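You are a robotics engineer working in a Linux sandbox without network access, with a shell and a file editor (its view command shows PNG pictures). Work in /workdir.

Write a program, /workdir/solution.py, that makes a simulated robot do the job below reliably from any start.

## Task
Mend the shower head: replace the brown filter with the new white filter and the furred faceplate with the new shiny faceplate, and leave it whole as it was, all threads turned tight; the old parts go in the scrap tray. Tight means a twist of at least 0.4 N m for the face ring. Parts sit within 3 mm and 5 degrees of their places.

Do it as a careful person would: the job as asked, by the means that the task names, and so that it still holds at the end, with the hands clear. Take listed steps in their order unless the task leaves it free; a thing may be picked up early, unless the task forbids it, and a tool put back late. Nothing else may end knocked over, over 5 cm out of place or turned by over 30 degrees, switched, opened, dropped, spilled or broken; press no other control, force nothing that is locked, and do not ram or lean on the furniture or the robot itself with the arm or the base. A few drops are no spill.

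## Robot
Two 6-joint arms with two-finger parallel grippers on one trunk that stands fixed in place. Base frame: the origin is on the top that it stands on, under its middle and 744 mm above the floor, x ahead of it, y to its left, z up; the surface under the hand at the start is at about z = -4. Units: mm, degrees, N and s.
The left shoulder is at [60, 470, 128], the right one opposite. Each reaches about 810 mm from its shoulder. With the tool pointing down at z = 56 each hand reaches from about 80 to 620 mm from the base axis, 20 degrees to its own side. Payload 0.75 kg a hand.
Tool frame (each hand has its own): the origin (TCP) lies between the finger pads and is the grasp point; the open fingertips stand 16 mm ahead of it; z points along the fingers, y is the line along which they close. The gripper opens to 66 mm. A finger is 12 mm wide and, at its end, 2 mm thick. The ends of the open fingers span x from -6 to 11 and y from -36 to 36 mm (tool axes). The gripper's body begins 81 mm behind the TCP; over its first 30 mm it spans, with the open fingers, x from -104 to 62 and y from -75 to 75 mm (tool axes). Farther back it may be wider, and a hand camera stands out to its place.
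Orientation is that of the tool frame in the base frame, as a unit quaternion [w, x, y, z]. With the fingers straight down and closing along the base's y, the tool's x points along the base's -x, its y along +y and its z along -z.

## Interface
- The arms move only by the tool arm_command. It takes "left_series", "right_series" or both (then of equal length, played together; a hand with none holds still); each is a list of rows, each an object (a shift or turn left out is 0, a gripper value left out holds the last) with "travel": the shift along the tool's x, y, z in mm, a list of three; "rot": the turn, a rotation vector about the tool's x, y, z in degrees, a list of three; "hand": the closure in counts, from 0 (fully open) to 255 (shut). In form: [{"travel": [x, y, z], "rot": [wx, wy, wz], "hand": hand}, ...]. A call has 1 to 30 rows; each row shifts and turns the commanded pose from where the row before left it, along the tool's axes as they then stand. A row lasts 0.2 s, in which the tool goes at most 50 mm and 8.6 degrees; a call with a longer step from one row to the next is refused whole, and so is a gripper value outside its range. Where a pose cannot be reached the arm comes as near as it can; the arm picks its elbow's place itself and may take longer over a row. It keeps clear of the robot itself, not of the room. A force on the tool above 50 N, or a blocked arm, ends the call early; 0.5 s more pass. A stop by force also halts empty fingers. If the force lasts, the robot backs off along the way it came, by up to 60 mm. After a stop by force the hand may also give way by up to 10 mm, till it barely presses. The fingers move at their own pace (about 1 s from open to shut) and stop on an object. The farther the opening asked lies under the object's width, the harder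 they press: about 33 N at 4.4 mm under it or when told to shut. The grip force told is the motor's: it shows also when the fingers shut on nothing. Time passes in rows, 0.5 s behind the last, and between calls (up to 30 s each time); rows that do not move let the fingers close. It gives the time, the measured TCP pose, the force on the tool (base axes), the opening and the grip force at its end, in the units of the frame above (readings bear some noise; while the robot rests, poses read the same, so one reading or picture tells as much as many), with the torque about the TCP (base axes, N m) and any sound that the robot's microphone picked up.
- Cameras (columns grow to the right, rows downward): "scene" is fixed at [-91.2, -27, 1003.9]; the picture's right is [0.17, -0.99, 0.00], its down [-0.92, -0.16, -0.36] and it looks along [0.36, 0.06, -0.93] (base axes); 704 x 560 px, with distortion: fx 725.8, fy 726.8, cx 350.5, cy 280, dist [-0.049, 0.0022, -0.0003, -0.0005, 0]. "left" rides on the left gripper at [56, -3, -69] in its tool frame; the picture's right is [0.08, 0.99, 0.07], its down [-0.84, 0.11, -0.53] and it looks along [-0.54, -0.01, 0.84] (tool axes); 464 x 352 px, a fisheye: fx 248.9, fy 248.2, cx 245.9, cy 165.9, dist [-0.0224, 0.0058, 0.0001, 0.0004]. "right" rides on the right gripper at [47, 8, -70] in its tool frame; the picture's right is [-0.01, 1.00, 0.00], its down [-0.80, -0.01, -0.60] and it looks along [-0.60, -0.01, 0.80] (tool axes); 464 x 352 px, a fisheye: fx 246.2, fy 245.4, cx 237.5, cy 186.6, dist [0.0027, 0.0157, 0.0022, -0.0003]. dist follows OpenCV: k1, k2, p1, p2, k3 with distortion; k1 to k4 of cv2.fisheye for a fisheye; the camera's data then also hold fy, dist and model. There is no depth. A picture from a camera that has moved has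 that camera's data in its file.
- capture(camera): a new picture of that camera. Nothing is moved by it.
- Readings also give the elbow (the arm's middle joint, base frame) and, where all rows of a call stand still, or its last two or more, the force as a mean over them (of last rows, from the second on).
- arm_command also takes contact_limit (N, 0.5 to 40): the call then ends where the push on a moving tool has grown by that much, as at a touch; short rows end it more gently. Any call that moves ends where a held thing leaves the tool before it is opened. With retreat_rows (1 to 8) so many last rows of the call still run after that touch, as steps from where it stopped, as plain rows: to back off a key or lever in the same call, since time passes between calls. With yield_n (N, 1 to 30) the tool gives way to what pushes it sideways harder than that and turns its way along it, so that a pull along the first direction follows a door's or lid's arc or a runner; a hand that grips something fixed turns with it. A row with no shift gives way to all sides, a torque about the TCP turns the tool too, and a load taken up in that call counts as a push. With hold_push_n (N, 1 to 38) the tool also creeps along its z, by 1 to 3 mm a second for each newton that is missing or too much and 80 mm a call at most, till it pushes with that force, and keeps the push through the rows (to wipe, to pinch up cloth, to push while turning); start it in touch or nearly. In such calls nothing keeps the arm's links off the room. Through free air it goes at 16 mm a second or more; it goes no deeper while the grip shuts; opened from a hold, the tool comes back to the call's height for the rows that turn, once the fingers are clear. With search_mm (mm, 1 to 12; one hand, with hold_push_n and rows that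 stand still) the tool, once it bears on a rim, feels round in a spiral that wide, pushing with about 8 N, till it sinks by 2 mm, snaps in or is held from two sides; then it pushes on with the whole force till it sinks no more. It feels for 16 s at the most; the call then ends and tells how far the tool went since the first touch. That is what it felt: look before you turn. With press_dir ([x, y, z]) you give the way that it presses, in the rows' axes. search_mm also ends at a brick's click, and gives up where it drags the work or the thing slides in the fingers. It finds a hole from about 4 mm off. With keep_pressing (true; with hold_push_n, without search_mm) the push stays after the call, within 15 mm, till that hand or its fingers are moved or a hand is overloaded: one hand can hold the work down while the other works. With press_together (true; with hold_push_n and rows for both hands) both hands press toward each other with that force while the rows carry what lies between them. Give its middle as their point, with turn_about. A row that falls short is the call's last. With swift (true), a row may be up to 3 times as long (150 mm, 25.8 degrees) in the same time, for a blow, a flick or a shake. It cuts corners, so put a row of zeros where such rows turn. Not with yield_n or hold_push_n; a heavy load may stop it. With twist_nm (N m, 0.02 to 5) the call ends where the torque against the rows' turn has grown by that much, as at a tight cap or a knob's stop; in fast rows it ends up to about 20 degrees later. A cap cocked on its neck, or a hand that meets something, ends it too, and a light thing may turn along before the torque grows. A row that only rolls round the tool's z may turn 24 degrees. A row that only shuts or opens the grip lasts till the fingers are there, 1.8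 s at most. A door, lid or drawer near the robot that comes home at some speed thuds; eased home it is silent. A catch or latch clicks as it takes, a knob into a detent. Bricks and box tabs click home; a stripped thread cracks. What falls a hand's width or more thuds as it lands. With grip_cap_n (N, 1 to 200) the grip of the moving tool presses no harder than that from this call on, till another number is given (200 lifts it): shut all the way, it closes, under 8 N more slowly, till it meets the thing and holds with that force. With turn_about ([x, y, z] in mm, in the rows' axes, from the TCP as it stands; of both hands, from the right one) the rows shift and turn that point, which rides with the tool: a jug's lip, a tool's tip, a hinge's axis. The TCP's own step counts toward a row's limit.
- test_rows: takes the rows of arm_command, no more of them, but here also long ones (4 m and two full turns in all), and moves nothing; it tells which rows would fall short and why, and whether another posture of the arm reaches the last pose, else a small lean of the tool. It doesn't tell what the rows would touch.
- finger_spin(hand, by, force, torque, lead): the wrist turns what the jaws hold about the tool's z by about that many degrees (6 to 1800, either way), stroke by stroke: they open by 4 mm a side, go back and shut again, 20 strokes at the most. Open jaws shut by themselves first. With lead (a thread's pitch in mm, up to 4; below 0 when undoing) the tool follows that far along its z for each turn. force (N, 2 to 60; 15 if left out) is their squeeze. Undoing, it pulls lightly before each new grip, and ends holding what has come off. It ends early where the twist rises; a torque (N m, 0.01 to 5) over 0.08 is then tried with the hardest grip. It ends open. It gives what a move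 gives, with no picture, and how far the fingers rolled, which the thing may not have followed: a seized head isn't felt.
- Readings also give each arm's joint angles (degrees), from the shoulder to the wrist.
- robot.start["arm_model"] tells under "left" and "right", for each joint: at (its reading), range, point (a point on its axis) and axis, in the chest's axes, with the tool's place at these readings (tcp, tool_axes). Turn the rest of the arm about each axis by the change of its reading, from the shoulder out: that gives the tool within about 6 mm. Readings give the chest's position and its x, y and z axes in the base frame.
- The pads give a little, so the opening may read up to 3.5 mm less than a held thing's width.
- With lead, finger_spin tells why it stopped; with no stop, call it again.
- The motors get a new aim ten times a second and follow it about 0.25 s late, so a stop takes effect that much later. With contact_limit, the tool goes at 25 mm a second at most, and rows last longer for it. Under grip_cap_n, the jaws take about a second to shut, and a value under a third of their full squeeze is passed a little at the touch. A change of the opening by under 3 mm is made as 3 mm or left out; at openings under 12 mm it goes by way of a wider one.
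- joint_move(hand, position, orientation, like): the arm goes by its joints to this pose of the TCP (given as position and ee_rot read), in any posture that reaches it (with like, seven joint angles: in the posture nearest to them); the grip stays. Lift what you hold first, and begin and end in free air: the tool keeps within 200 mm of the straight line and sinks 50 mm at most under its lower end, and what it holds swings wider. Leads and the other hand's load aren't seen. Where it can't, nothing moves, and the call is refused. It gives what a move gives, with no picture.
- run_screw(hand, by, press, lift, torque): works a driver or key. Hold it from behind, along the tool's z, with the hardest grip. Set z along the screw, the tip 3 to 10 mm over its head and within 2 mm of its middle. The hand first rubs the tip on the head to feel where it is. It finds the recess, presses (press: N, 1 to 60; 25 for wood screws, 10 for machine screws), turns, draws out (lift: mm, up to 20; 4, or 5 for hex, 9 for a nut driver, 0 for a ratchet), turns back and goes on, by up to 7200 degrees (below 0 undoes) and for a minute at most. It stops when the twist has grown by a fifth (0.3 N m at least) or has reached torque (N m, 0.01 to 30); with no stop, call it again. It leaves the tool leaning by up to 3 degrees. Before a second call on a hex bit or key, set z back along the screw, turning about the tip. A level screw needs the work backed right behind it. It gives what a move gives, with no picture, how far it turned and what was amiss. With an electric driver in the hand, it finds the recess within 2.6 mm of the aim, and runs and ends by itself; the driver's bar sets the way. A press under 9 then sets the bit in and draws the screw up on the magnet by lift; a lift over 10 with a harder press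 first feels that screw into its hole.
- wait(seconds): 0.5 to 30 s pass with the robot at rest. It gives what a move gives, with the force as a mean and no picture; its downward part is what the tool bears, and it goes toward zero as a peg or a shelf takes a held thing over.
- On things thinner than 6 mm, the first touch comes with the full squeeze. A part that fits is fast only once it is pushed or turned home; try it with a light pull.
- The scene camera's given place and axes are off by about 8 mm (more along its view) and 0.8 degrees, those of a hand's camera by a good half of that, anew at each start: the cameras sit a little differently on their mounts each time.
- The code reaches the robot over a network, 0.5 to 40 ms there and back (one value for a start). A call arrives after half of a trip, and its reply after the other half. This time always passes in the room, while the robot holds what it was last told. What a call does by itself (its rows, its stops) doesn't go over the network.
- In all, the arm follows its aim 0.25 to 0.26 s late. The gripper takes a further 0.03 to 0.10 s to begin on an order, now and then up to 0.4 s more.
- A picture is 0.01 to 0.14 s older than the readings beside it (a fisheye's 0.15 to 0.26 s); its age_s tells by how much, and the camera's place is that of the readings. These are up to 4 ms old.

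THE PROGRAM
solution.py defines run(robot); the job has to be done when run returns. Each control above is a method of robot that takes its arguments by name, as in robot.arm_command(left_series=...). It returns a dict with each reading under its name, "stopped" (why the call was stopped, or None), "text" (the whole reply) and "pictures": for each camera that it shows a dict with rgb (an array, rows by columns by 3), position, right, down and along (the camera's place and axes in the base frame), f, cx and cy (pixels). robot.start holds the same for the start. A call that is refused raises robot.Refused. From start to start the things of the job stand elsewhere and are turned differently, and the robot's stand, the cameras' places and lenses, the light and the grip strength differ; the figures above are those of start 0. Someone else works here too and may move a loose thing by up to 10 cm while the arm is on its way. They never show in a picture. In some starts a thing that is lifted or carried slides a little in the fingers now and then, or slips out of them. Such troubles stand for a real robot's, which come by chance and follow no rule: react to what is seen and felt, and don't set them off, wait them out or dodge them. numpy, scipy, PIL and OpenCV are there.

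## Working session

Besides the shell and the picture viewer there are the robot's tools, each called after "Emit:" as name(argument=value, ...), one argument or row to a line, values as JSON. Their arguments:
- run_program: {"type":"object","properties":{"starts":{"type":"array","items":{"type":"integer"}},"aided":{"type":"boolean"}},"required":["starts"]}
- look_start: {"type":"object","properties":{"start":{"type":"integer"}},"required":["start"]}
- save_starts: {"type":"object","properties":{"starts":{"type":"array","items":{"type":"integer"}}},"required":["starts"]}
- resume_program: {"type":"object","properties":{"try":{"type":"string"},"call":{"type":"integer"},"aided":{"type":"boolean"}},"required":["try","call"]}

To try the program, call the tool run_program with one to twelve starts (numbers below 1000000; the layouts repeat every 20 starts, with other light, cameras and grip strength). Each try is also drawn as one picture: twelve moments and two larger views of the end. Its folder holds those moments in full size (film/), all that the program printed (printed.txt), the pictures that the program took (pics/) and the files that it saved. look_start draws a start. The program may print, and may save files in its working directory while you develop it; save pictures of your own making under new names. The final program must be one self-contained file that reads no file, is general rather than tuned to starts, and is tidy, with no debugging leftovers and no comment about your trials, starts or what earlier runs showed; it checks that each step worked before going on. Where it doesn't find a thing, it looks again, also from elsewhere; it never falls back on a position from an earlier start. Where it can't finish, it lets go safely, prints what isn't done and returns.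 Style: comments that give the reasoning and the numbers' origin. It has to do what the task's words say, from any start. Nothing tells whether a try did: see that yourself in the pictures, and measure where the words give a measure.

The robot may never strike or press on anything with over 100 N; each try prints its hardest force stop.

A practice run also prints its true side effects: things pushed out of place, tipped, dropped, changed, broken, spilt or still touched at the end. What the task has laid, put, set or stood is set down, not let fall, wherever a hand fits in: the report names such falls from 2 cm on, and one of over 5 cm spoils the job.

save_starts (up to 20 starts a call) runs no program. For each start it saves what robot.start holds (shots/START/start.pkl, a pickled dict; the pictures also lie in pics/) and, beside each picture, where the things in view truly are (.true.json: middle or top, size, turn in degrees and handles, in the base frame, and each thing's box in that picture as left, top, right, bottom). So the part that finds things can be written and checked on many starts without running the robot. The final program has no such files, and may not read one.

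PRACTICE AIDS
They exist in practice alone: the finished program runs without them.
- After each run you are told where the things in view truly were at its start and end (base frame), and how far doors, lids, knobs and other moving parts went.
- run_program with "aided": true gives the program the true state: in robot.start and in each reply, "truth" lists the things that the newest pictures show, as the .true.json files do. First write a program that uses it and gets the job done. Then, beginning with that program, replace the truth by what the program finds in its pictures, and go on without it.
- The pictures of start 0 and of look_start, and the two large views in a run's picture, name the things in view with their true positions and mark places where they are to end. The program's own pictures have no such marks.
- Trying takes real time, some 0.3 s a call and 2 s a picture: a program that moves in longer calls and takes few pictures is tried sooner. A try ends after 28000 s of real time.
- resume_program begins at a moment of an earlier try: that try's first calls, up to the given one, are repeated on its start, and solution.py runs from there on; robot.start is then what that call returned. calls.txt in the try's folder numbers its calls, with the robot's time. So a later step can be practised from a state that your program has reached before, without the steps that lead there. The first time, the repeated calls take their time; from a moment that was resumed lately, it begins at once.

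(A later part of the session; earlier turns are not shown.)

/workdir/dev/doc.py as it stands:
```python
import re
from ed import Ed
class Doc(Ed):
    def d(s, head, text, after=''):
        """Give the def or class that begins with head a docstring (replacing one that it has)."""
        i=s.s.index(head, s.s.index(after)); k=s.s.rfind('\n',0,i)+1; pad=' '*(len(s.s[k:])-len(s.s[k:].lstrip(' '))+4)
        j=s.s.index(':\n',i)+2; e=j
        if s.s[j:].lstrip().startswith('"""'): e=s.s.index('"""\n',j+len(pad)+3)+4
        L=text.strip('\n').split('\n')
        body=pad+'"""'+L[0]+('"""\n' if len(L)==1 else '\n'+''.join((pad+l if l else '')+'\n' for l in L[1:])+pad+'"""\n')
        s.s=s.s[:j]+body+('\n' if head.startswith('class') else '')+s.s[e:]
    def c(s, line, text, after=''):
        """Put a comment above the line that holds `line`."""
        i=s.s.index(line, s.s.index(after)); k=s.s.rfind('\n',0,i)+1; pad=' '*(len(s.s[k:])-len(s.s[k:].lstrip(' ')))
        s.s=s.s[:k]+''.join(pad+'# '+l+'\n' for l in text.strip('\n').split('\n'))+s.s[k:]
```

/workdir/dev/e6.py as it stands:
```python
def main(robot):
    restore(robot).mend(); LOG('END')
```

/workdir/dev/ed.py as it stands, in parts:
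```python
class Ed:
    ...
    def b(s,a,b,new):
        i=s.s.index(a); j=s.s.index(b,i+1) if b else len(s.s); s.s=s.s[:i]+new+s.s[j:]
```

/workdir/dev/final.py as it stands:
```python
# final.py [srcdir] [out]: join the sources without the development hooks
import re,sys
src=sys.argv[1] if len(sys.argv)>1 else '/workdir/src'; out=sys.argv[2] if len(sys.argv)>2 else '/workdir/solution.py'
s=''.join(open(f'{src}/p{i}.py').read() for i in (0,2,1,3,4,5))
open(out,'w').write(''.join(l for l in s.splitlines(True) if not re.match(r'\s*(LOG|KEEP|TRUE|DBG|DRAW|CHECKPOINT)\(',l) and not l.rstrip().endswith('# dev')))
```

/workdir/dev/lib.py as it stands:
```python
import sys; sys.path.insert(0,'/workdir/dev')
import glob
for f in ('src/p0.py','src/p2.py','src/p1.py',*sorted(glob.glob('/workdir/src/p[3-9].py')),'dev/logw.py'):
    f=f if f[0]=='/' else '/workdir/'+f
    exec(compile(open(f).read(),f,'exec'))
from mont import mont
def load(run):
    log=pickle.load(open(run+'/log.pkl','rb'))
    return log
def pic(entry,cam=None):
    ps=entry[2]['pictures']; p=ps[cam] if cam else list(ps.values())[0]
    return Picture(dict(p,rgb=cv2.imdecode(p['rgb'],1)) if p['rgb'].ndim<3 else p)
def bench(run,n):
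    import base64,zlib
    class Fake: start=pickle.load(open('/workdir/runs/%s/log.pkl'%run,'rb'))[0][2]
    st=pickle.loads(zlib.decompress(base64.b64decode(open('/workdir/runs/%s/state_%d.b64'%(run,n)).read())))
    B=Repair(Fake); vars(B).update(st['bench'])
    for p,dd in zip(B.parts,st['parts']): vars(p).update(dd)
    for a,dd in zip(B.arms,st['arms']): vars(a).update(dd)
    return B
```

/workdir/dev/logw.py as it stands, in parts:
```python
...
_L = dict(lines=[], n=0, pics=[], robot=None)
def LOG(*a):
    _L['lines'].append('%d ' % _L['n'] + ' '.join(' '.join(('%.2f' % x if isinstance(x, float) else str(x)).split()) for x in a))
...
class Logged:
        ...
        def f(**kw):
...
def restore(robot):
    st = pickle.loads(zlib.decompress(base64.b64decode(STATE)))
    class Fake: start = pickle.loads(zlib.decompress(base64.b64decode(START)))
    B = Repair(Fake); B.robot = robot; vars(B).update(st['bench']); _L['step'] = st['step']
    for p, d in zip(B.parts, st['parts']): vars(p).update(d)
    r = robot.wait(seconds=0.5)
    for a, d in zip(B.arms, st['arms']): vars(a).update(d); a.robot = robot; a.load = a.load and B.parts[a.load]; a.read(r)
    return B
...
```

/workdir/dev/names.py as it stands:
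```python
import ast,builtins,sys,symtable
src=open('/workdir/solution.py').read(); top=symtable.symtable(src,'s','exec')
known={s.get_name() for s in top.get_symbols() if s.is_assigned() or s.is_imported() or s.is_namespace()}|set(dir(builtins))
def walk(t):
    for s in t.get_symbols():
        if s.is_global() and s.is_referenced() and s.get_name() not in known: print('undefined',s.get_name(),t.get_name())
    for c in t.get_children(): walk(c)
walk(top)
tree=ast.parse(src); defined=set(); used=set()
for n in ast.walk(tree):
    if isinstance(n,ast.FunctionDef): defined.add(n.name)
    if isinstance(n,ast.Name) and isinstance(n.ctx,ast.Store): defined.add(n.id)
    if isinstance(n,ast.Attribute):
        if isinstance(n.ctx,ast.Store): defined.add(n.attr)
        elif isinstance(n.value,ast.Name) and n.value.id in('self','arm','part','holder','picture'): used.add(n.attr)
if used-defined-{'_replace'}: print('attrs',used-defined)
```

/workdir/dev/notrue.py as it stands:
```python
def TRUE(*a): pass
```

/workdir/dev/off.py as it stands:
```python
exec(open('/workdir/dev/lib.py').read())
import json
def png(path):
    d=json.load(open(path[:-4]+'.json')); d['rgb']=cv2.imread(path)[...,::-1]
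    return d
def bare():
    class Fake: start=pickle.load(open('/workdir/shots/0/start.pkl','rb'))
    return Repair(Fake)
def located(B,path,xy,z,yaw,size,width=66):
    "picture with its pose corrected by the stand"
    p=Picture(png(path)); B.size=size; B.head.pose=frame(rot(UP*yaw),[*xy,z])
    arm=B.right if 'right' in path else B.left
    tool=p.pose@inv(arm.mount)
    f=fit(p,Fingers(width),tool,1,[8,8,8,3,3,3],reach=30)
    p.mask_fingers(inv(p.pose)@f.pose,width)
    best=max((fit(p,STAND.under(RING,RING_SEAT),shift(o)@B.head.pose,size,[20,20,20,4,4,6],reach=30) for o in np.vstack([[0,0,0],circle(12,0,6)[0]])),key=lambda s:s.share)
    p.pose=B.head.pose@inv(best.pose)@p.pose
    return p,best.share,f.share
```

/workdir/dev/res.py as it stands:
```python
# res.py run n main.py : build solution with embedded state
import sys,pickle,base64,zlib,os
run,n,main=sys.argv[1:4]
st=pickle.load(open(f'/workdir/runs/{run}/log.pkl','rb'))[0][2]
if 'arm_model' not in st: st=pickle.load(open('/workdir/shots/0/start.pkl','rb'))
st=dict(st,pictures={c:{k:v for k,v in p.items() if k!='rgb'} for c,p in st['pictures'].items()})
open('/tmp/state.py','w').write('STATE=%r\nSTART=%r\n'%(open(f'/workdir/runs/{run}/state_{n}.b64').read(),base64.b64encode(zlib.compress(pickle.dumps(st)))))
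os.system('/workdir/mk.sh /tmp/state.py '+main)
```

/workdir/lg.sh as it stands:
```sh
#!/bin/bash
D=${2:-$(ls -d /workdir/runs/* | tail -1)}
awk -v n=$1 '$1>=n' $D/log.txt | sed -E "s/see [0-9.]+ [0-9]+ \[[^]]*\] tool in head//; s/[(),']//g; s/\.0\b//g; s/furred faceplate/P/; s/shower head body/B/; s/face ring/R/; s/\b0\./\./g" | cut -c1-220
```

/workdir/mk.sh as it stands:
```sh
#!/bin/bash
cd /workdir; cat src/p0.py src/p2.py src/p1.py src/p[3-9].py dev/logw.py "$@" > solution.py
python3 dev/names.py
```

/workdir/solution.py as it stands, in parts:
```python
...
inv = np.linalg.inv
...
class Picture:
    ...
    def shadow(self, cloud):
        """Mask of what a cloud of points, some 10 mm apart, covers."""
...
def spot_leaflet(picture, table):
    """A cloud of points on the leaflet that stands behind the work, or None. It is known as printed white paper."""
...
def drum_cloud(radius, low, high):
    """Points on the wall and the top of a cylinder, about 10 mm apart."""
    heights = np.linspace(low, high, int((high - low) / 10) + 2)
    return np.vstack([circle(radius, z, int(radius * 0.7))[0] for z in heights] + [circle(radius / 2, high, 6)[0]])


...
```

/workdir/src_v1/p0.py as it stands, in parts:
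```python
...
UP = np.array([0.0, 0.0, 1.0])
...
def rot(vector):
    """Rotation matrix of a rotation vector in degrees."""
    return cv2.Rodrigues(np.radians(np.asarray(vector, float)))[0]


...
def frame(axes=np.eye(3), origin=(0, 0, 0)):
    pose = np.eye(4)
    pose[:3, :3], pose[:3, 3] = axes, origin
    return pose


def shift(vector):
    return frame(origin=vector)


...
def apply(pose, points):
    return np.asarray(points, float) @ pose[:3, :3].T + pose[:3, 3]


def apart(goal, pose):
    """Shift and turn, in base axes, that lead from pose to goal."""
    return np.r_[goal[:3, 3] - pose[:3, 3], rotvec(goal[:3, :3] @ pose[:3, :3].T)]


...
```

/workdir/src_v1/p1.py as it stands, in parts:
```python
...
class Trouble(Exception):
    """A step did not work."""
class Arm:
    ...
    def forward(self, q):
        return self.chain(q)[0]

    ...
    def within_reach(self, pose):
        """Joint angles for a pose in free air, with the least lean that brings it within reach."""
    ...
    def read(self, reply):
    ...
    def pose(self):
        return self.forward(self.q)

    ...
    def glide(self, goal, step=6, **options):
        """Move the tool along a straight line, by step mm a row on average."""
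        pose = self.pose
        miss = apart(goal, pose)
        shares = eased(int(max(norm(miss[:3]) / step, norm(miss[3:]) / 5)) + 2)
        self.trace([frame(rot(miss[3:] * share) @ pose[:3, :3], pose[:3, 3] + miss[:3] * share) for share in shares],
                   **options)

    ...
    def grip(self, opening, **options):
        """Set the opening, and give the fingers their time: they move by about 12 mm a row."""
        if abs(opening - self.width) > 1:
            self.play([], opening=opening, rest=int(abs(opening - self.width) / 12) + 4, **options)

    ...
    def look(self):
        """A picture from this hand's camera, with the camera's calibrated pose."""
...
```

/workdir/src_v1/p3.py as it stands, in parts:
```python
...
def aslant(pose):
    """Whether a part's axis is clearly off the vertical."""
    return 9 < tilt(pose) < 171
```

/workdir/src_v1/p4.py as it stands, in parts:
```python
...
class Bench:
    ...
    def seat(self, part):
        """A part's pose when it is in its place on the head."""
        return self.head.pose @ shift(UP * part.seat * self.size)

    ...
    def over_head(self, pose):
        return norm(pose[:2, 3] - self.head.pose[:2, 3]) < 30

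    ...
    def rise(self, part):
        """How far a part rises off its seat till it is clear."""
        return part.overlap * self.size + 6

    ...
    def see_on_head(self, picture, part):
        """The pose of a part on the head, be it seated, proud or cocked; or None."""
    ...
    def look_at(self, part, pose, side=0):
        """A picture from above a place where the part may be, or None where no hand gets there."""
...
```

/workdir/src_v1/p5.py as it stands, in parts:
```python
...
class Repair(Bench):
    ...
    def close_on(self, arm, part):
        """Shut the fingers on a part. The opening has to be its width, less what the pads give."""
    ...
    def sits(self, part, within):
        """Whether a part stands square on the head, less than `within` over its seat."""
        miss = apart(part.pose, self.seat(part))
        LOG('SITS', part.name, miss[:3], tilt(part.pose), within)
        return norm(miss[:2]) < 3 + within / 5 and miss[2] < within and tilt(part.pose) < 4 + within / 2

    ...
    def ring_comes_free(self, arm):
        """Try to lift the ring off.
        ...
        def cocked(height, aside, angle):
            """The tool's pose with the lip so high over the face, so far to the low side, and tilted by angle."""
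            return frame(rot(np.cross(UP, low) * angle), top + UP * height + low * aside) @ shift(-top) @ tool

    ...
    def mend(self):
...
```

```bash
cd /workdir && python3 dev/final.py; ./lg.sh 340 | tail -50; ls runs/058_start205/state*; cat > /tmp/t.py <<'EOF'
exec(open('/workdir/dev/off.py').read())
import os; os.chdir('/tmp'); os.system('rm -f fit_*')
n0=max(int(f.split('state_')[1][:-4]) for f in glob.glob('/workdir/runs/058_start205/state_*'))
for n in (560,571,605,616,656,667,700,710):
    B=bench('058_start205',n0); arm=B.right
    class R:
        @staticmethod
        def capture(camera): return {'pictures':{camera:png('/workdir/runs/057_start205/pics/%d_right.png'%n)}}
    arm.robot=R; arm.width=66
    _L['n']=n; _L['lines']=[]
    p=B.look(arm)
    r=B.see_on_head(p,B.ring)
    print(n,_L['lines'], None if r is None else apart(r,B.seat(B.ring))[:3])
EOF
python3 /tmp/t.py
```

```text
341 closed R -1.00
345 see R .72 86 [-.34 -1.04 -.02 -1.26 .9 . ]
347 see R .71 84 [-. -.05 .1 -.15 .16 . ]
349 see R .69 82 [ .02 .1 -.13 .2 -.02 . ]
358 hooked [-.29 -.54 -9.3 ] [ .24 1.79 -.22]
363 see R .92 54 [-.11 -.94 -1.26 .52 -.5 . ]
368 closed R -.00
373 screw 5.86 .15
379 see R .86 42 [-.06 -1.96 -.18 -.2 -.21 -. ]
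382 closed R -.20
387 screw 4.08 .14
393 see R .86 37 [-1.13 -1.24 .02 -.22 .59 . ]
398 closed R -.70
403 screw 2.41 .19
409 see R .88 35 [-.47 -.57 .01 -.07 .76 . ]
412 closed R .20
417 screw .42 .21
423 see R .89 33 [ .63 .36 .26 .15 .74 -. ]
433 closed R -1.10
435 ! arm_command 973.80 {stopped: stopped in row 12 right hand: the torque grew by the amount asked; the commanded pose is now the measured one stopped in row 12 right hand: the torque grew by the amount asked; the comm
440 see R .63 31 [ .07 .44 -.21 .88 .14 -. ]
442 closed R -.90
448 tight .15 [. .25 .5 .57 .67 .71 .82]
452 recognised R [.68 .72] 40 array[214. -34. 90.] 1
452 tint R .99
452 SITS R [-.05 .26 .23] .95 15
452 SITS R [-.05 .26 .23] .95 2.50
452 STEP take the hands away
454 END
runs/058_start205/state_0.b64
runs/058_start205/state_144.b64
runs/058_start205/state_170.b64
runs/058_start205/state_218.b64
runs/058_start205/state_293.b64
runs/058_start205/state_327.b64
runs/058_start205/state_452.b64
runs/058_start205/state_58.b64
560 ['560 recognised face ring [0.62 0.76] 35 (array([215., -33., 93.]), 20)', '560 tint face ring 0.24'] None
571 ['571 recognised face ring [0.65 0.7 ] 41 (array([214., -35., 90.]), 0)', '571 tint face ring 1.00'] [0.05 0.08 0.27]
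605 ['605 recognised face ring [0.58 0.84] 37 (array([214., -33., 90.]), 24)', '605 tint face ring 0.00'] None
616 ['616 recognised face ring [0.62 0.72] 34 (array([215., -33., 90.]), 20)', '616 tint face ring 0.38'] [-0.22 -0.64  0.7 ]
656 ['656 recognised face ring [0.62 0.76] 35 (array([215., -33., 93.]), 20)', '656 tint face ring 0.21'] None
667 ['667 recognised face ring [0.71 0.77] 44 (array([214., -35., 89.]), 0)', '667 tint face ring 1.00'] [ 0.11  0.05 -0.03]
700 ['700 recognised face ring [0.58 0.74] 34 (array([215., -33., 93.]), 19)', '700 tint face ring 0.35'] [ 1.58 -0.73  4.28]
710 ['710 recognised face ring [0.65 0.72] 39 (array([214., -34., 89.]), 1)', '710 tint face ring 0.77'] [-0.13  0.19  0.1 ]
```

```bash
cd /workdir && grep "recognised" runs/05[0-5]*/log.txt | grep -E "(9[0-9]|1[0-9][0-9])\.\]\), (9|[1-8][0-9])\)" | cut -c1-170; cat > /tmp/e.py <<'EOF'
import sys; sys.path.insert(0,'dev')
from doc import Doc
with Doc('src/p2.py') as e:
    e.b('    # Only its near edge truly lies', None, '''
    def at_front(yaw):
        depth = cells @ rot(UP * yaw)[:, 0]
        return (depth < depth.min() + 15).sum()

    # Only its near edge truly lies on the top. From there it leans back over its base by 0.72 mm for each mm of height.
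    axes = rot(UP * max(range(-40, 41), key=at_front))
    depth, across, _ = (cells @ axes).T
    foot = across[depth < depth.min() + 40]
    # It is about 400 mm wide. What is not seen of that may be at either end.
    margin = max(10, 400 - np.ptp(foot))
    return apply(frame(axes, UP * table), [[depth.min() + 0.72 * rise, y, z] for rise in range(0, 300, 10)
                                           for y in np.arange(foot.min() - margin, foot.max() + margin, 10)
                                           for z in (0, rise)])
''')
with Doc('src/p4.py') as e:
    e.r('''                if aslant(guess) and not aslant(seen.pose):
                    continue
''','''                # Far down on its seat, a part has no room to be cocked.
                deep = self.over_head(seen.pose) and apart(seen.pose, self.seat(part))[2] < part.overlap / 3
                if aslant(guess) and (deep or not aslant(seen.pose)):
                    continue
''')
EOF
python3 /tmp/e.py; cat > dev/headtest.py <<'EOF'
exec(open('/workdir/dev/off.py').read())
import os,re; os.chdir('/tmp')
from multiprocessing import Pool
def KEEP(*a): pass
def DRAW(*a): pass
def job(a):
    run,n0,name,data,tag=a
    B=bench(run,n0); side=data[0]; arm=getattr(B,side); part=getattr(B,name)
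    class R:
        @staticmethod
        def capture(camera): return {'pictures':{camera:data[1]}}
    arm.robot=R; arm.width=66
    for a_ in B.arms: a_.load=None
    p=B.look(arm); P=p.pose.copy(); rng=np.random.default_rng(0); out=[]
    for k in range(6):
        p.pose=shift(rng.normal(0,0.8,3)*(k>0))@P; _L['lines']=[]
        part.pose=B.see_on_head(p,part); l=list(_L['lines'])
        if part.pose is None or not B.sits(part,2.5 if name!='new_plate' else 2)and(k==0 or not B.sits(part,4.5)): out.append((k,l,None if part.pose is None else apart(part.pose,B.seat(part))[:3]))
        if k==0: l0=l
    return run,tag,name,l0,out
jobs=[]
for n in (560,571,605,616,656,667,700,710): jobs.append(('058_start205',452,'ring',('right',png('/workdir/runs/057_start205/pics/%d_right.png'%n)),n))
for d in sorted(glob.glob('/workdir/runs/0[345]*')):
    if not os.path.exists(d+'/log.txt'): continue
    t=open(d+'/log.txt').read(); log=None
    for step,name in (('take the hands','ring'),('screw the face','new_plate'),('fit the shiny','new_filter')):
        m=re.search(r'(\d+) SITS.*\n\1 STEP '+step,t)
        if not m: continue
        n=int(m.group(1)); log=log or load(d); i=n
        while log[i][0]!='capture' or log[i][1]['camera']=='scene': i-=1
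        c=log[i][1]['camera']; p=log[i][2]['pictures'][c]
        jobs.append((d.split('/')[-1],n,name,(c,dict(p,rgb=cv2.imdecode(p['rgb'],1))),i))
print(len(jobs))
with Pool(os.cpu_count()) as P:
    for run,tag,name,l0,out in P.imap(job,jobs):
        if out or len(sys.argv)>1 and name==sys.argv[1]: print(run,tag,name,l0,len(out),out[:1])
EOF
nproc; time OMP_NUM_THREADS=1 python3 dev/headtest.py ring | cut -c1-330
```

```text
runs/052_start0/log.txt:426 recognised face ring [0.59 0.71] 77 (array([279., 57., 101.]), 18)
runs/052_start5/log.txt:505 recognised face ring [0.56 0.84] 76 (array([213., -35., 107.]), 13)
runs/052_start8/log.txt:162 recognised furred faceplate [0.4 0.83] 26 (array([239., -14., 96.]), 16)
2
140
058_start205 560 ring ['0 recognised face ring [0.62 0.76] 36 (array([214., -34., 89.]), 1)', '0 tint face ring 0.97'] 0 []
058_start205 571 ring ['0 recognised face ring [0.65 0.7 ] 41 (array([214., -35., 90.]), 0)', '0 tint face ring 1.00'] 0 []
058_start205 605 ring ['0 recognised face ring [0.58 0.84] 34 (array([214., -35., 89.]), 1)', '0 tint face ring 0.86'] 0 []
058_start205 616 ring ['0 recognised face ring [0.62 0.72] 31 (array([215., -33., 89.]), 1)', '0 tint face ring 1.00'] 0 []
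058_start205 656 ring ['0 recognised face ring [0.62 0.76] 37 (array([214., -34., 89.]), 1)', '0 tint face ring 0.89'] 0 []
058_start205 667 ring ['0 recognised face ring [0.71 0.77] 44 (array([214., -35., 89.]), 0)', '0 tint face ring 1.00'] 0 []
058_start205 700 ring ['0 recognised face ring [0.58 0.74] 35 (array([214., -35., 90.]), 1)', '0 tint face ring 0.91'] 0 []
058_start205 710 ring ['0 recognised face ring [0.65 0.72] 39 (array([214., -34., 89.]), 1)', '0 tint face ring 0.77'] 0 []
030_start12 416 ring ['0 recognised face ring [0.94] 47 (array([278., -18., 78.]), 1)', '0 tint face ring 1.00'] 0 []
030_start13 446 ring ['0 recognised face ring [0.81] 39 (array([179., 2., 84.]), 1)', '0 tint face ring 1.00'] 0 []
030_start14 434 ring ['0 recognised face ring [0.86] 44 (array([221., 37., 78.]), 1)', '0 tint face ring 1.00'] 0 []
030_start15 429 ring ['0 recognised face ring [0.75] 42 (array([323., -28., 89.]), 1)', '0 tint face ring 1.00'] 0 []
030_start16 428 ring ['0 recognised face ring [0.89] 48 (array([312., -23., 94.]), 2)', '0 tint face ring 0.83'] 0 []
038_start18 404 ring ['0 recognised face ring [0.7 0.71] 43 (array([212., -48., 81.]), 1)', '0 tint face ring 0.77'] 0 []
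038_start19 426 ring ['0 recognised face ring [0.81] 44 (array([334., 6., 87.]), 1)', '0 tint face ring 1.00'] 0 []multiprocessing.pool.RemoteTraceback: 
"""
Traceback (most recent call last):
  File "/workdir/dev/headtest.py", line 8, in job
    B=bench(run,n0); side=data[0]; arm=getattr(B,side); part=getattr(B,name)
  File "<string>", line 17, in bench
  File "/workdir/src/p4.py", line 11, in __init__
    self.left, self.right = self.arms = [Arm(robot, side) for side in ("left", "right")]
                                         ~~~^^^^^^^^^^^^^
  File "/workdir/src/p1.py", line 41, in __init__
    self.mount = inv(self.told) @ camera_pose(robot.start["pictures"][side])
                                              ~~~~~~~~~~~~~~~~~~~~~~~^^^^^^
KeyError: 'left'
"""

The above exception was the direct cause of the following exception:

Traceback (most recent call last):
  File "/workdir/dev/headtest.py", line 35, in <module>
    for run,tag,name,l0,out in P.imap(job,jobs):
                               ~~~~~~^^^^^^^^^^
KeyError: 'left'

real	0m17.639s
user	0m30.309s
sys	0m1.386s
```

```bash
cd /workdir && sed -i "s|    t=open(d+'/log.txt').read(); log=None|    t=open(d+'/log.txt').read(); log=None\n    if 'calib' not in t: continue|" dev/headtest.py && time OMP_NUM_THREADS=1 python3 dev/headtest.py | cut -c1-400; ./lg.sh 140 runs/052_start8 | head -24
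```

```text
133
143 closed P -.47
147 tray cells 2277 2814 0
148 see P .97 39 [ 1.12 .39 -.74 -.34 .92 -. ]
150 ! arm_command 336.80 {heard: thud}
150 DROP P [295.34 267.47 144.07]
151 truth [P [294 268 8] -10 0]
151 TROUBLE dropped
152 truth [white filter [96 6 22] -99 0 shiny faceplate [108 -262 5] 129 0 R [180 -142 3] -32 0 P [294 268 8] -10 0 leaflet [496 -155 120] -93 0 B [241 -11 46] -100 0 scrap tray [269 243 8] -136 0 brown filter [241 -11 7
159 STEP scrap the P
162 stand .99 84 [-1.15 -.51 . ]
162 recognised P [.4 .83] 26 array[239. -14. 96.] 16
162 tint P .23
164 candidate P [287.5 265. -5.98]
167 recognised P [.98] 52 array[296. 267. 6.] 0
167 plan P 23.28 left .00
167 plan P 23.28 left .00
170 see P .96 50 [ .04 1. .23 -.01 .03 . ]
172 see P .98 51 [-.2 .01 .76 -.01 .02 . ]
174 see P .98 52 [-.19 -.41 1.07 -.01 .01 . ]
177 closed P -.77
180 tray cells 2282 2778 0
181 see P 1.00 37 [-.2 .05 1.12 .17 -.23 -. ]
183 tray cells 1571 2227 0
184 see P 1.00 37 [-.02 -.08 .05 -.16 .32 . ]
real	0m45.823s
user	1m26.161s
sys	0m1.377s
```

```bash
cd /workdir && cat > /tmp/e.py <<'EOF'
import sys; sys.path.insert(0,'dev')
from doc import Doc
with Doc('src/p5.py') as e:
    e.b('    def check_seated', '    # ---- The face ring', '''    def seen_seated(self, arm, part, within):
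        """Back the hand off and see whether a part sits. One view can deceive, so a no is checked from other sides."""
        arm.glide(arm.forward(arm.within_reach(shift(UP * 30) @ arm.pose)))
        arm.grip(66)
        for side in (0, 90, -90):
            picture = self.look_at(part, self.seat(part), side) if side else self.look(arm)
            part.pose = picture and self.see_on_head(picture, part)
            TRUE(part.name, 'body')
            if part.pose is not None and self.sits(part, within):
                return True
        return False

    def check_seated(self, arm, part, within):
        if not self.seen_seated(arm, part, within):
            raise Trouble(f"the {part.name} is not on its seat")

''')
    e.r('''        self.check_seated(arm, ring, 15)
        if not (tight and self.sits(ring, 2.5)):
''','''        if not (self.seen_seated(arm, ring, 2.5) and tight):
''')
    e.r('''        self.close_on(arm, part)
        arm.glide(shift(UP * self.rise(part)) @ tool, step=4)
''','''        self.close_on(arm, part)
        if part is self.ring and self.over_head(tool) and not self.ring_comes_free(arm):
            raise Trouble("the face ring is still on its thread")
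        arm.glide(shift(UP * self.rise(part)) @ tool, step=4)
''')
    e.d('def pick', 'Take a part and lift it clear of what it sat on.')
EOF
python3 /tmp/e.py; ./lg.sh 405 runs/052_start0 | head -40; ls runs/052_start0/state* runs/052_start5/state*; cat dev/e14.py
```

```text
406 see R .81 107 [ .48 -.11 -.37 .17 .19 . ]
410 closed R .27
414 DROP R2 [282.75 59.83 154.33]
415 truth [R [277 57 99] -93 14]
415 TROUBLE dropped
416 truth [white filter [278 55 74] -35 0 shiny faceplate [277 55 96] -12 0 R [277 57 99] -93 14 P [147 229 10] -143 0 leaflet [515 -61 124] -92 0 B [278 55 45] -95 0 scrap tray [134 196 10] -113 0 brown filter [165 193 
423 STEP screw the R tight
426 recognised R [.59 .71] 77 array[279. 57. 101.] 18
426 tint R 1.00
426 tipping place left [380. 260. -2.58] 46.71
426 plan R 4.69 left .00
428 see R .65 67 [-.85 -.14 -.45 . -.05 . ]
430 see R .64 64 [ .2 -.1 -.17 -.01 -.01 . ]
432 see R .65 69 [-.1 -.08 -.08 -. -.07 . ]
435 closed R .67
438 see R .83 98 [-.69 1.25 -.71 6.33 4.44 -.02]
440 see R .83 98 [ .07 .07 -.12 .5 -.3 -.11]
443 down R 1 [ .34 -.35 1.52] [ 2.24 -2.04 10.72]
447 see R .77 98 [-.47 -.28 1.47 .04 .05 -. ]
447 SITS R [ 99.98 203.61 -80.45] .07 15
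451 recognised shiny faceplate [1.] 74 array[279. 56. 97.] 0
451 SITS shiny faceplate [-.86 -.54 -.37] .18 2
451 plan R .00 left .00
453 see R .72 88 [-.67 -.12 .43 .03 .03 -. ]
455 see R .82 106 [ .3 .1 -.31 .11 .13 -. ]
457 see R .75 98 [-.02 .05 -.89 .13 .19 . ]
460 closed R .27
464 see R .74 87 [ .25 -.3 -1.15 1.14 .49 -. ]
466 see R .70 83 [-. .07 .15 .21 .22 -. ]
468 see R .66 78 [ .03 .01 -.01 -.02 -.07 . ]
478 hooked [ .58 -.22 -8.2 ] [-.63 -.8 -.93]
483 see R .94 62 [-.27 .79 -1.29 -.34 -.01 -. ]
486 closed R .07
491 screw 4.95 .19
497 see R .86 44 [ .23 1.37 -.07 -.27 -.1 -. ]
501 closed R -.53
506 screw 3.20 .13
512 see R .84 37 [ .27 .3 .24 -.07 .04 -. ]
516 closed R .27
521 screw 1.83 .14
runs/052_start0/state_0.b64
runs/052_start0/state_150.b64
runs/052_start0/state_176.b64
runs/052_start0/state_221.b64
runs/052_start0/state_238.b64
runs/052_start0/state_301.b64
runs/052_start0/state_331.b64
runs/052_start0/state_372.b64
runs/052_start0/state_388.b64
runs/052_start0/state_423.b64
runs/052_start0/state_568.b64
runs/052_start0/state_58.b64
runs/052_start5/state_0.b64
runs/052_start5/state_140.b64
runs/052_start5/state_167.b64
runs/052_start5/state_224.b64
runs/052_start5/state_258.b64
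runs/052_start5/state_391.b64
runs/052_start5/state_426.b64
runs/052_start5/state_472.b64
runs/052_start5/state_502.b64
runs/052_start5/state_58.b64
runs/052_start5/state_662.b64
def main(robot):
    rng = np.random.default_rng(int(abs(robot.start['left_position'][0]) * 10 + abs(robot.start['pictures']['scene']['f']) * 100) + SEED)
    B = Repair(robot)
    names = [p.name for p in B.parts[1:]] + ['face ring2']
    due = {names[i]: int(rng.integers(1, 5)) for i in rng.choice(6, 3, replace=False)}; LOG('DROPS', due)
    play = Arm.play
    def dropping(self, poses, opening=None, rest=2, **options):
        if self.load and len(poses) > 2 and norm(poses[-1][:3, 3] - self.command[:3, 3]) > 12:
            key = self.load.name + ('2' if self.load is B.ring and B.new_plate.pose is not None and B.over_head(B.new_plate.pose) else '')
            if key in due:
                due[key] -= 1
                if due[key] == 0:
                    k = int(rng.integers(1, len(poses))); load, self.load = self.load, None
                    play(self, poses[:k], rest=0); play(self, [], opening=66, rest=3); self.load = load
                    play(self, [], opening=0, rest=8) if (self.pose @ load.in_hand)[2, 3] > B.table + 40 and not B.over_head(self.pose) and False else None
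                    LOG('DROP', key, self.pose[:3, 3]); TRUE(load.name); self.load = None
                    raise Trouble('dropped')
        return play(self, poses, opening, rest, **options)
    Arm.play = dropping
    B.mend(); LOG('END'); TRUE('')
```

```bash
cd /workdir && python3 dev/res.py 052_start0 423 dev/e6.py
```

```text
(no output)
```

Emit:
resume_program(
  try="052_start0",
  call=423,
  aided=true,
)

```text
start 0: the program ran to its end; ended at 1224 s after 155 calls; force stops 0; side effects: sh filter old was dropped, not set down; picture: runs/059_start0/film.png
truly, at the start (base frame, mm): white filter middle [301.0, -115.0, 22.0], turned -47.0 degrees; shiny faceplate middle [103.0, -8.0, 6.0], turned 15.0 degrees; face ring middle [278.0, 55.0, 85.0], turned -96.0 degrees; furred faceplate middle [278.0, 55.0, 96.0], turned -96.0 degrees; scrap top [134.0, 196.0, 0.0], turned -113.0 degrees; leaflet middle [515.0, -61.0, 124.0], turned -92.0 degrees; shower head body middle [278.0, 55.0, 45.0], turned -96.0 degrees; scrap tray middle [134.0, 196.0, 10.0], turned -113.0 degrees
truly, at the end (base frame, mm): shiny faceplate middle [278.0, 55.0, 96.0], turned -16.0 degrees; face ring middle [278.0, 55.0, 85.0], turned 82.0 degrees; brown filter middle [165.0, 193.0, 17.0], turned -51.0 degrees; furred faceplate middle [147.0, 229.0, 10.0], turned -143.0 degrees; scrap top [134.0, 196.0, 0.0], turned -113.0 degrees; scrap tray middle [134.0, 196.0, 10.0], turned -113.0 degrees; shower head body middle [278.0, 55.0, 45.0], turned -99.0 degrees; leaflet middle [515.0, -61.0, 124.0], turned -92.0 degrees
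The face ring took a twist of 0.77 N m.
The shower head is mended.
```

```bash
cd /workdir && ./lg.sh 0 | grep -v "see R" | head -50; cat > dev/e15.py <<'EOF'
def main(robot):
    B = restore(robot); _L['step'] = 'screw the face ring tight'
    B.ring.pose = shift(UP * 4) @ B.ring.pose @ frame(rot([0, 19, 0]))
    B.mend(); LOG('END'); TRUE('')
EOF
python3 dev/res.py 058_start205 452 dev/e15.py
```

```text
1 STEP screw the R tight
4 recognised R [.57 .71] 80 array[279. 58. 102.] 16
4 tint R 1.00
4 tipping place left [380. 260. -2.58] 46.71
4 plan R 4.52 left .00
13 closed R .47
15 trial [ .89 -.47 9.16] 1.00 [-1.65 -.34 -.08]
24 down R 1 [ .45 -.69 1.31] [-.19 .4 5.82]
28 SITS R [100.11 203.56 -80.78] .05 15
32 recognised shiny faceplate [1.] 74 array[279. 56. 98.] 1
32 SITS shiny faceplate [-.8 -.16 -.26] .50 2
32 plan R .00 left .00
50 closed R -.13
65 hooked [ .82 .79 -8.86] [-.74 -.56 -1.19]
80 closed R -.83
85 screw 5.01 .15
94 closed R .07
99 screw 3.42 .16
107 closed R -.13
112 screw 2.14 .15
120 closed R -.53
125 screw .22 .14
134 closed R .27
136 ! arm_command 1193.00 {stopped: stopped in row 19 left hand: the torque grew by the amount asked; the commanded pose is now the measured one stopped in row 19 left hand: the torque grew by the amount asked; the comma
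143 closed R .27
148 tight .15 [. .11 .45 .63 .69 .77]
152 recognised R [.92] 44 array[279. 56. 87.] 1
152 tint R 1.00
153 truth [R [278 55 85] 82 0 B [278 55 45] -99 0]
153 SITS R [-.02 -.22 -.04] 1.02 2.50
153 STEP take the hands away
155 END
```

Emit:
resume_program(
  try="058_start205",
  call=452,
  aided=true,
)

```text
start 205: the program ran to its end; ended at 1088 s after 51 calls; force stops 0; side effects: none; picture: runs/060_start205/film.png
truly, at the start (base frame, mm): white filter middle [258.0, -190.0, 25.0], turned -99.0 degrees; shiny faceplate middle [118.0, -45.0, 7.0], turned 39.0 degrees; face ring middle [217.0, -36.0, 93.0], turned -85.0 degrees; furred faceplate middle [217.0, -36.0, 104.0], turned -85.0 degrees; scrap top [190.0, 259.0, 1.0], turned -128.0 degrees; shower head body middle [217.0, -36.0, 49.0], turned -85.0 degrees; leaflet middle [472.0, 68.0, 137.0], turned -74.0 degrees; scrap tray middle [190.0, 259.0, 11.0], turned -128.0 degrees
truly, at the end (base frame, mm): white filter middle [217.0, -36.0, 80.0], turned -89.0 degrees; shiny faceplate middle [217.0, -36.0, 104.0], turned -4.0 degrees; face ring middle [217.0, -36.0, 93.0], turned 39.0 degrees; brown filter middle [171.0, 228.0, 29.0], turned -77.0 degrees; furred faceplate middle [214.0, 286.0, 11.0], turned -130.0 degrees; scrap top [190.0, 258.0, 1.0], turned -128.0 degrees; scrap tray middle [190.0, 258.0, 11.0], turned -128.0 degrees; leaflet middle [472.0, 68.0, 137.0], turned -74.0 degrees; shower head body middle [217.0, -36.0, 49.0], turned -88.0 degrees
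Could not screw the face ring tight: the face ring is not where it was
The face ring took a twist of 0.90 N m.
The shower head is mended.
```

```bash
cd /workdir && ./lg.sh 0 | head -50; python3 dev/final.py
```

```text
1 STEP screw the R tight
1 tipping place right [ 240. -240. -7.6] 131.96
1 plan R 4.49 right .00
4 see R .55 28 [-.94 -1.11 -.27 -.01 .02 . ]
6 see R .60 30 [ .18 -.17 -.35 -.01 .01 . ]
8 unseen R .35
8 TROUBLE the R is not where it was
9 truth [white filter [217 -36 80] -89 0 shiny faceplate [217 -36 104] -4 0 R [217 -36 93] 41 0 brown filter [171 228 29] -77 0 P [214 286 11] -130 0 B [217 -36 49] -88 0 leaflet [472 68 137] -74 0 scrap tray [190 258 11
17 STEP screw the R tight
20 recognised R [.61 .71] 27 array[215. -33. 88.] 1
20 tint R 1.00
20 SITS R [ 1.24 1.44 -.89] .74 15
23 see R .72 38 [-1.76 -1.7 .92 -.04 .02 . ]
25 see R .80 41 [ .32 .14 1.12 -.03 .03 . ]
27 see R .89 40 [ .07 -.06 1. -.04 .02 . ]
30 closed R -.00
32 ! arm_command 1055.50 {stopped: stopped in row 3 right hand: the torque grew by the amount asked; the commanded pose is now the measured one stopped in row 3 right hand: the torque grew by the amount asked; the comman
37 see R .61 30 [-.64 1. .8 .8 .33 -. ]
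39 closed R -.00
43 tight .15 [ . -.02 .29 .64 .9 ]
47 recognised R [.61 .72] 36 array[214. -35. 89.] 1
47 tint R 1.00
48 truth [R [217 -36 93] 39 0 B [217 -36 49] -88 0]
48 SITS R [-.11 .19 -.05] 1.12 2.50
48 STEP take the hands away
50 END
51 truth [white filter [217 -36 80] -89 0 shiny faceplate [217 -36 104] -4 0 R [217 -36 93] 39 0 brown filter [171 228 29] -77 0 P [214 286 11] -130 0 B [217 -36 49] -88 0 leaflet [472 68 137] -74 0 scrap tray [190 258 1
```

```bash
cd /workdir && python3 dev/final.py && awk 'length>120' solution.py; python3 dev/names.py; python3 -c "import solution; print('ok')"; grep -n "LOG\|KEEP\|TRUE\|STEPS\|DBG\|DRAW\|CHECKPOINT\|# dev" solution.py; cat > /tmp/t.py <<'EOF'
exec(open('/workdir/dev/off.py').read())
import time
for run,e,head,size,err,t in pickle.load(open('/tmp/leaf.pkl','rb'))[::3]:
    p=pic(e); p.pose[:3,3]-=err; p.blind|=p.shadow(apply(head,drum_cloud(28,0,114)*size))
    T=frame(rot(UP*(t['yaw']+90)),t['centre']); w,d,h=np.array(t['size'])/2
    c=spot_leaflet(p,head[2,3]); l=apply(inv(T),c)
    print(run,len(c),np.array([-d-l[:,0].min(),-w-l[:,1].min(),l[:,1].max()-w]).round())
EOF
python3 /tmp/t.py; diff dev/solution_v1.py solution.py
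```

```text
ok
030_start10 2760 [-3. 13. 18.]
030_start14 2640 [ 9. 28. 14.]
030_start17 2940 [-5.  8. 18.]
038_start10 2760 [-3. 14. 17.]
038_start19 2640 [ -7. -55.  54.]
040_start102 2820 [-6. 45.  2.]
040_start106 2820 [-3.  6. 31.]
040_start109 2700 [-4.  1. 39.]
042_start102 2820 [-8. 47. -0.]
042_start112 2820 [-17.  53. -10.]
042_start115 2760 [-8. 19. 12.]
042_start118 2880 [-1. 24.  9.]
043_start115 2760 [-8. 19. 12.]
047_start3 2760 [-1. 31. 10.]
051_start2 2760 [-1. 13. 20.]
052_start4 3000 [ 5. 19. 25.]
052_start7 2820 [ 1. 21.  7.]
551,555c551,564
<     # Only its near edge truly lies on the top. From there it leans back by 0.72 mm for each mm of height.
<     hull = cv2.convexHull(cells[:, :2].astype(np.float32))[:, 0]
<     foot = np.vstack([np.linspace(a, b, int(norm(b - a) / 10) + 2) for a, b in zip(hull, np.roll(hull, -1, 0))
<                       if a[1] - b[1] > 0.5 * norm(b - a)])
<     return np.vstack([np.c_[foot, 0 * foot[:, 0]] + [0.72 * z, 0, table + z] for z in range(0, 300, 10)])
---
> 
>     def at_front(yaw):
>         depth = cells @ rot(UP * yaw)[:, 0]
>         return (depth < depth.min() + 15).sum()
> 
>     # Only its near edge truly lies on the top. From there it leans back over its base by 0.72 mm for each mm of height.
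>     axes = rot(UP * max(range(-40, 41), key=at_front))
>     depth, across, _ = (cells @ axes).T
>     foot = across[depth < depth.min() + 40]
>     # It is about 400 mm wide. What is not seen of that may be at either end.
>     margin = max(10, 400 - np.ptp(foot))
>     return apply(frame(axes, UP * table), [[depth.min() + 0.72 * rise, y, z] for rise in range(0, 300, 10)
>                                            for y in np.arange(foot.min() - margin, foot.max() + margin, 10)
>                                            for z in (0, rise)])
1256c1265,1267
<                 if aslant(guess) and not aslant(seen.pose):
---
>                 # Far down on its seat, a part has no room to be cocked.
>                 deep = self.over_head(seen.pose) and apart(seen.pose, self.seat(part))[2] < part.overlap / 3
>                 if aslant(guess) and (deep or not aslant(seen.pose)):
1463a1475
>         """Take a part and lift it clear of what it sat on."""
1465a1478,1479
>         if part is self.ring and self.over_head(tool) and not self.ring_comes_free(arm):
>             raise Trouble("the face ring is still on its thread")
1653c1667,1668
<     def check_seated(self, arm, part, within):
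---
>     def seen_seated(self, arm, part, within):
>         """Back the hand off and see whether a part sits. One view can deceive, so a no is checked from other sides."""
1656,1657c1671,1679
<         part.pose = self.see_on_head(self.look(arm), part)
<         if part.pose is None or not self.sits(part, within):
---
>         for side in (0, 90, -90):
>             picture = self.look_at(part, self.seat(part), side) if side else self.look(arm)
>             part.pose = picture and self.see_on_head(picture, part)
>             if part.pose is not None and self.sits(part, within):
>                 return True
>         return False
> 
>     def check_seated(self, arm, part, within):
>         if not self.seen_seated(arm, part, within):
1792,1793c1814
<         self.check_seated(arm, ring, 15)
<         if not (tight and self.sits(ring, 2.5)):
---
>         if not (self.seen_seated(arm, ring, 2.5) and tight):
```

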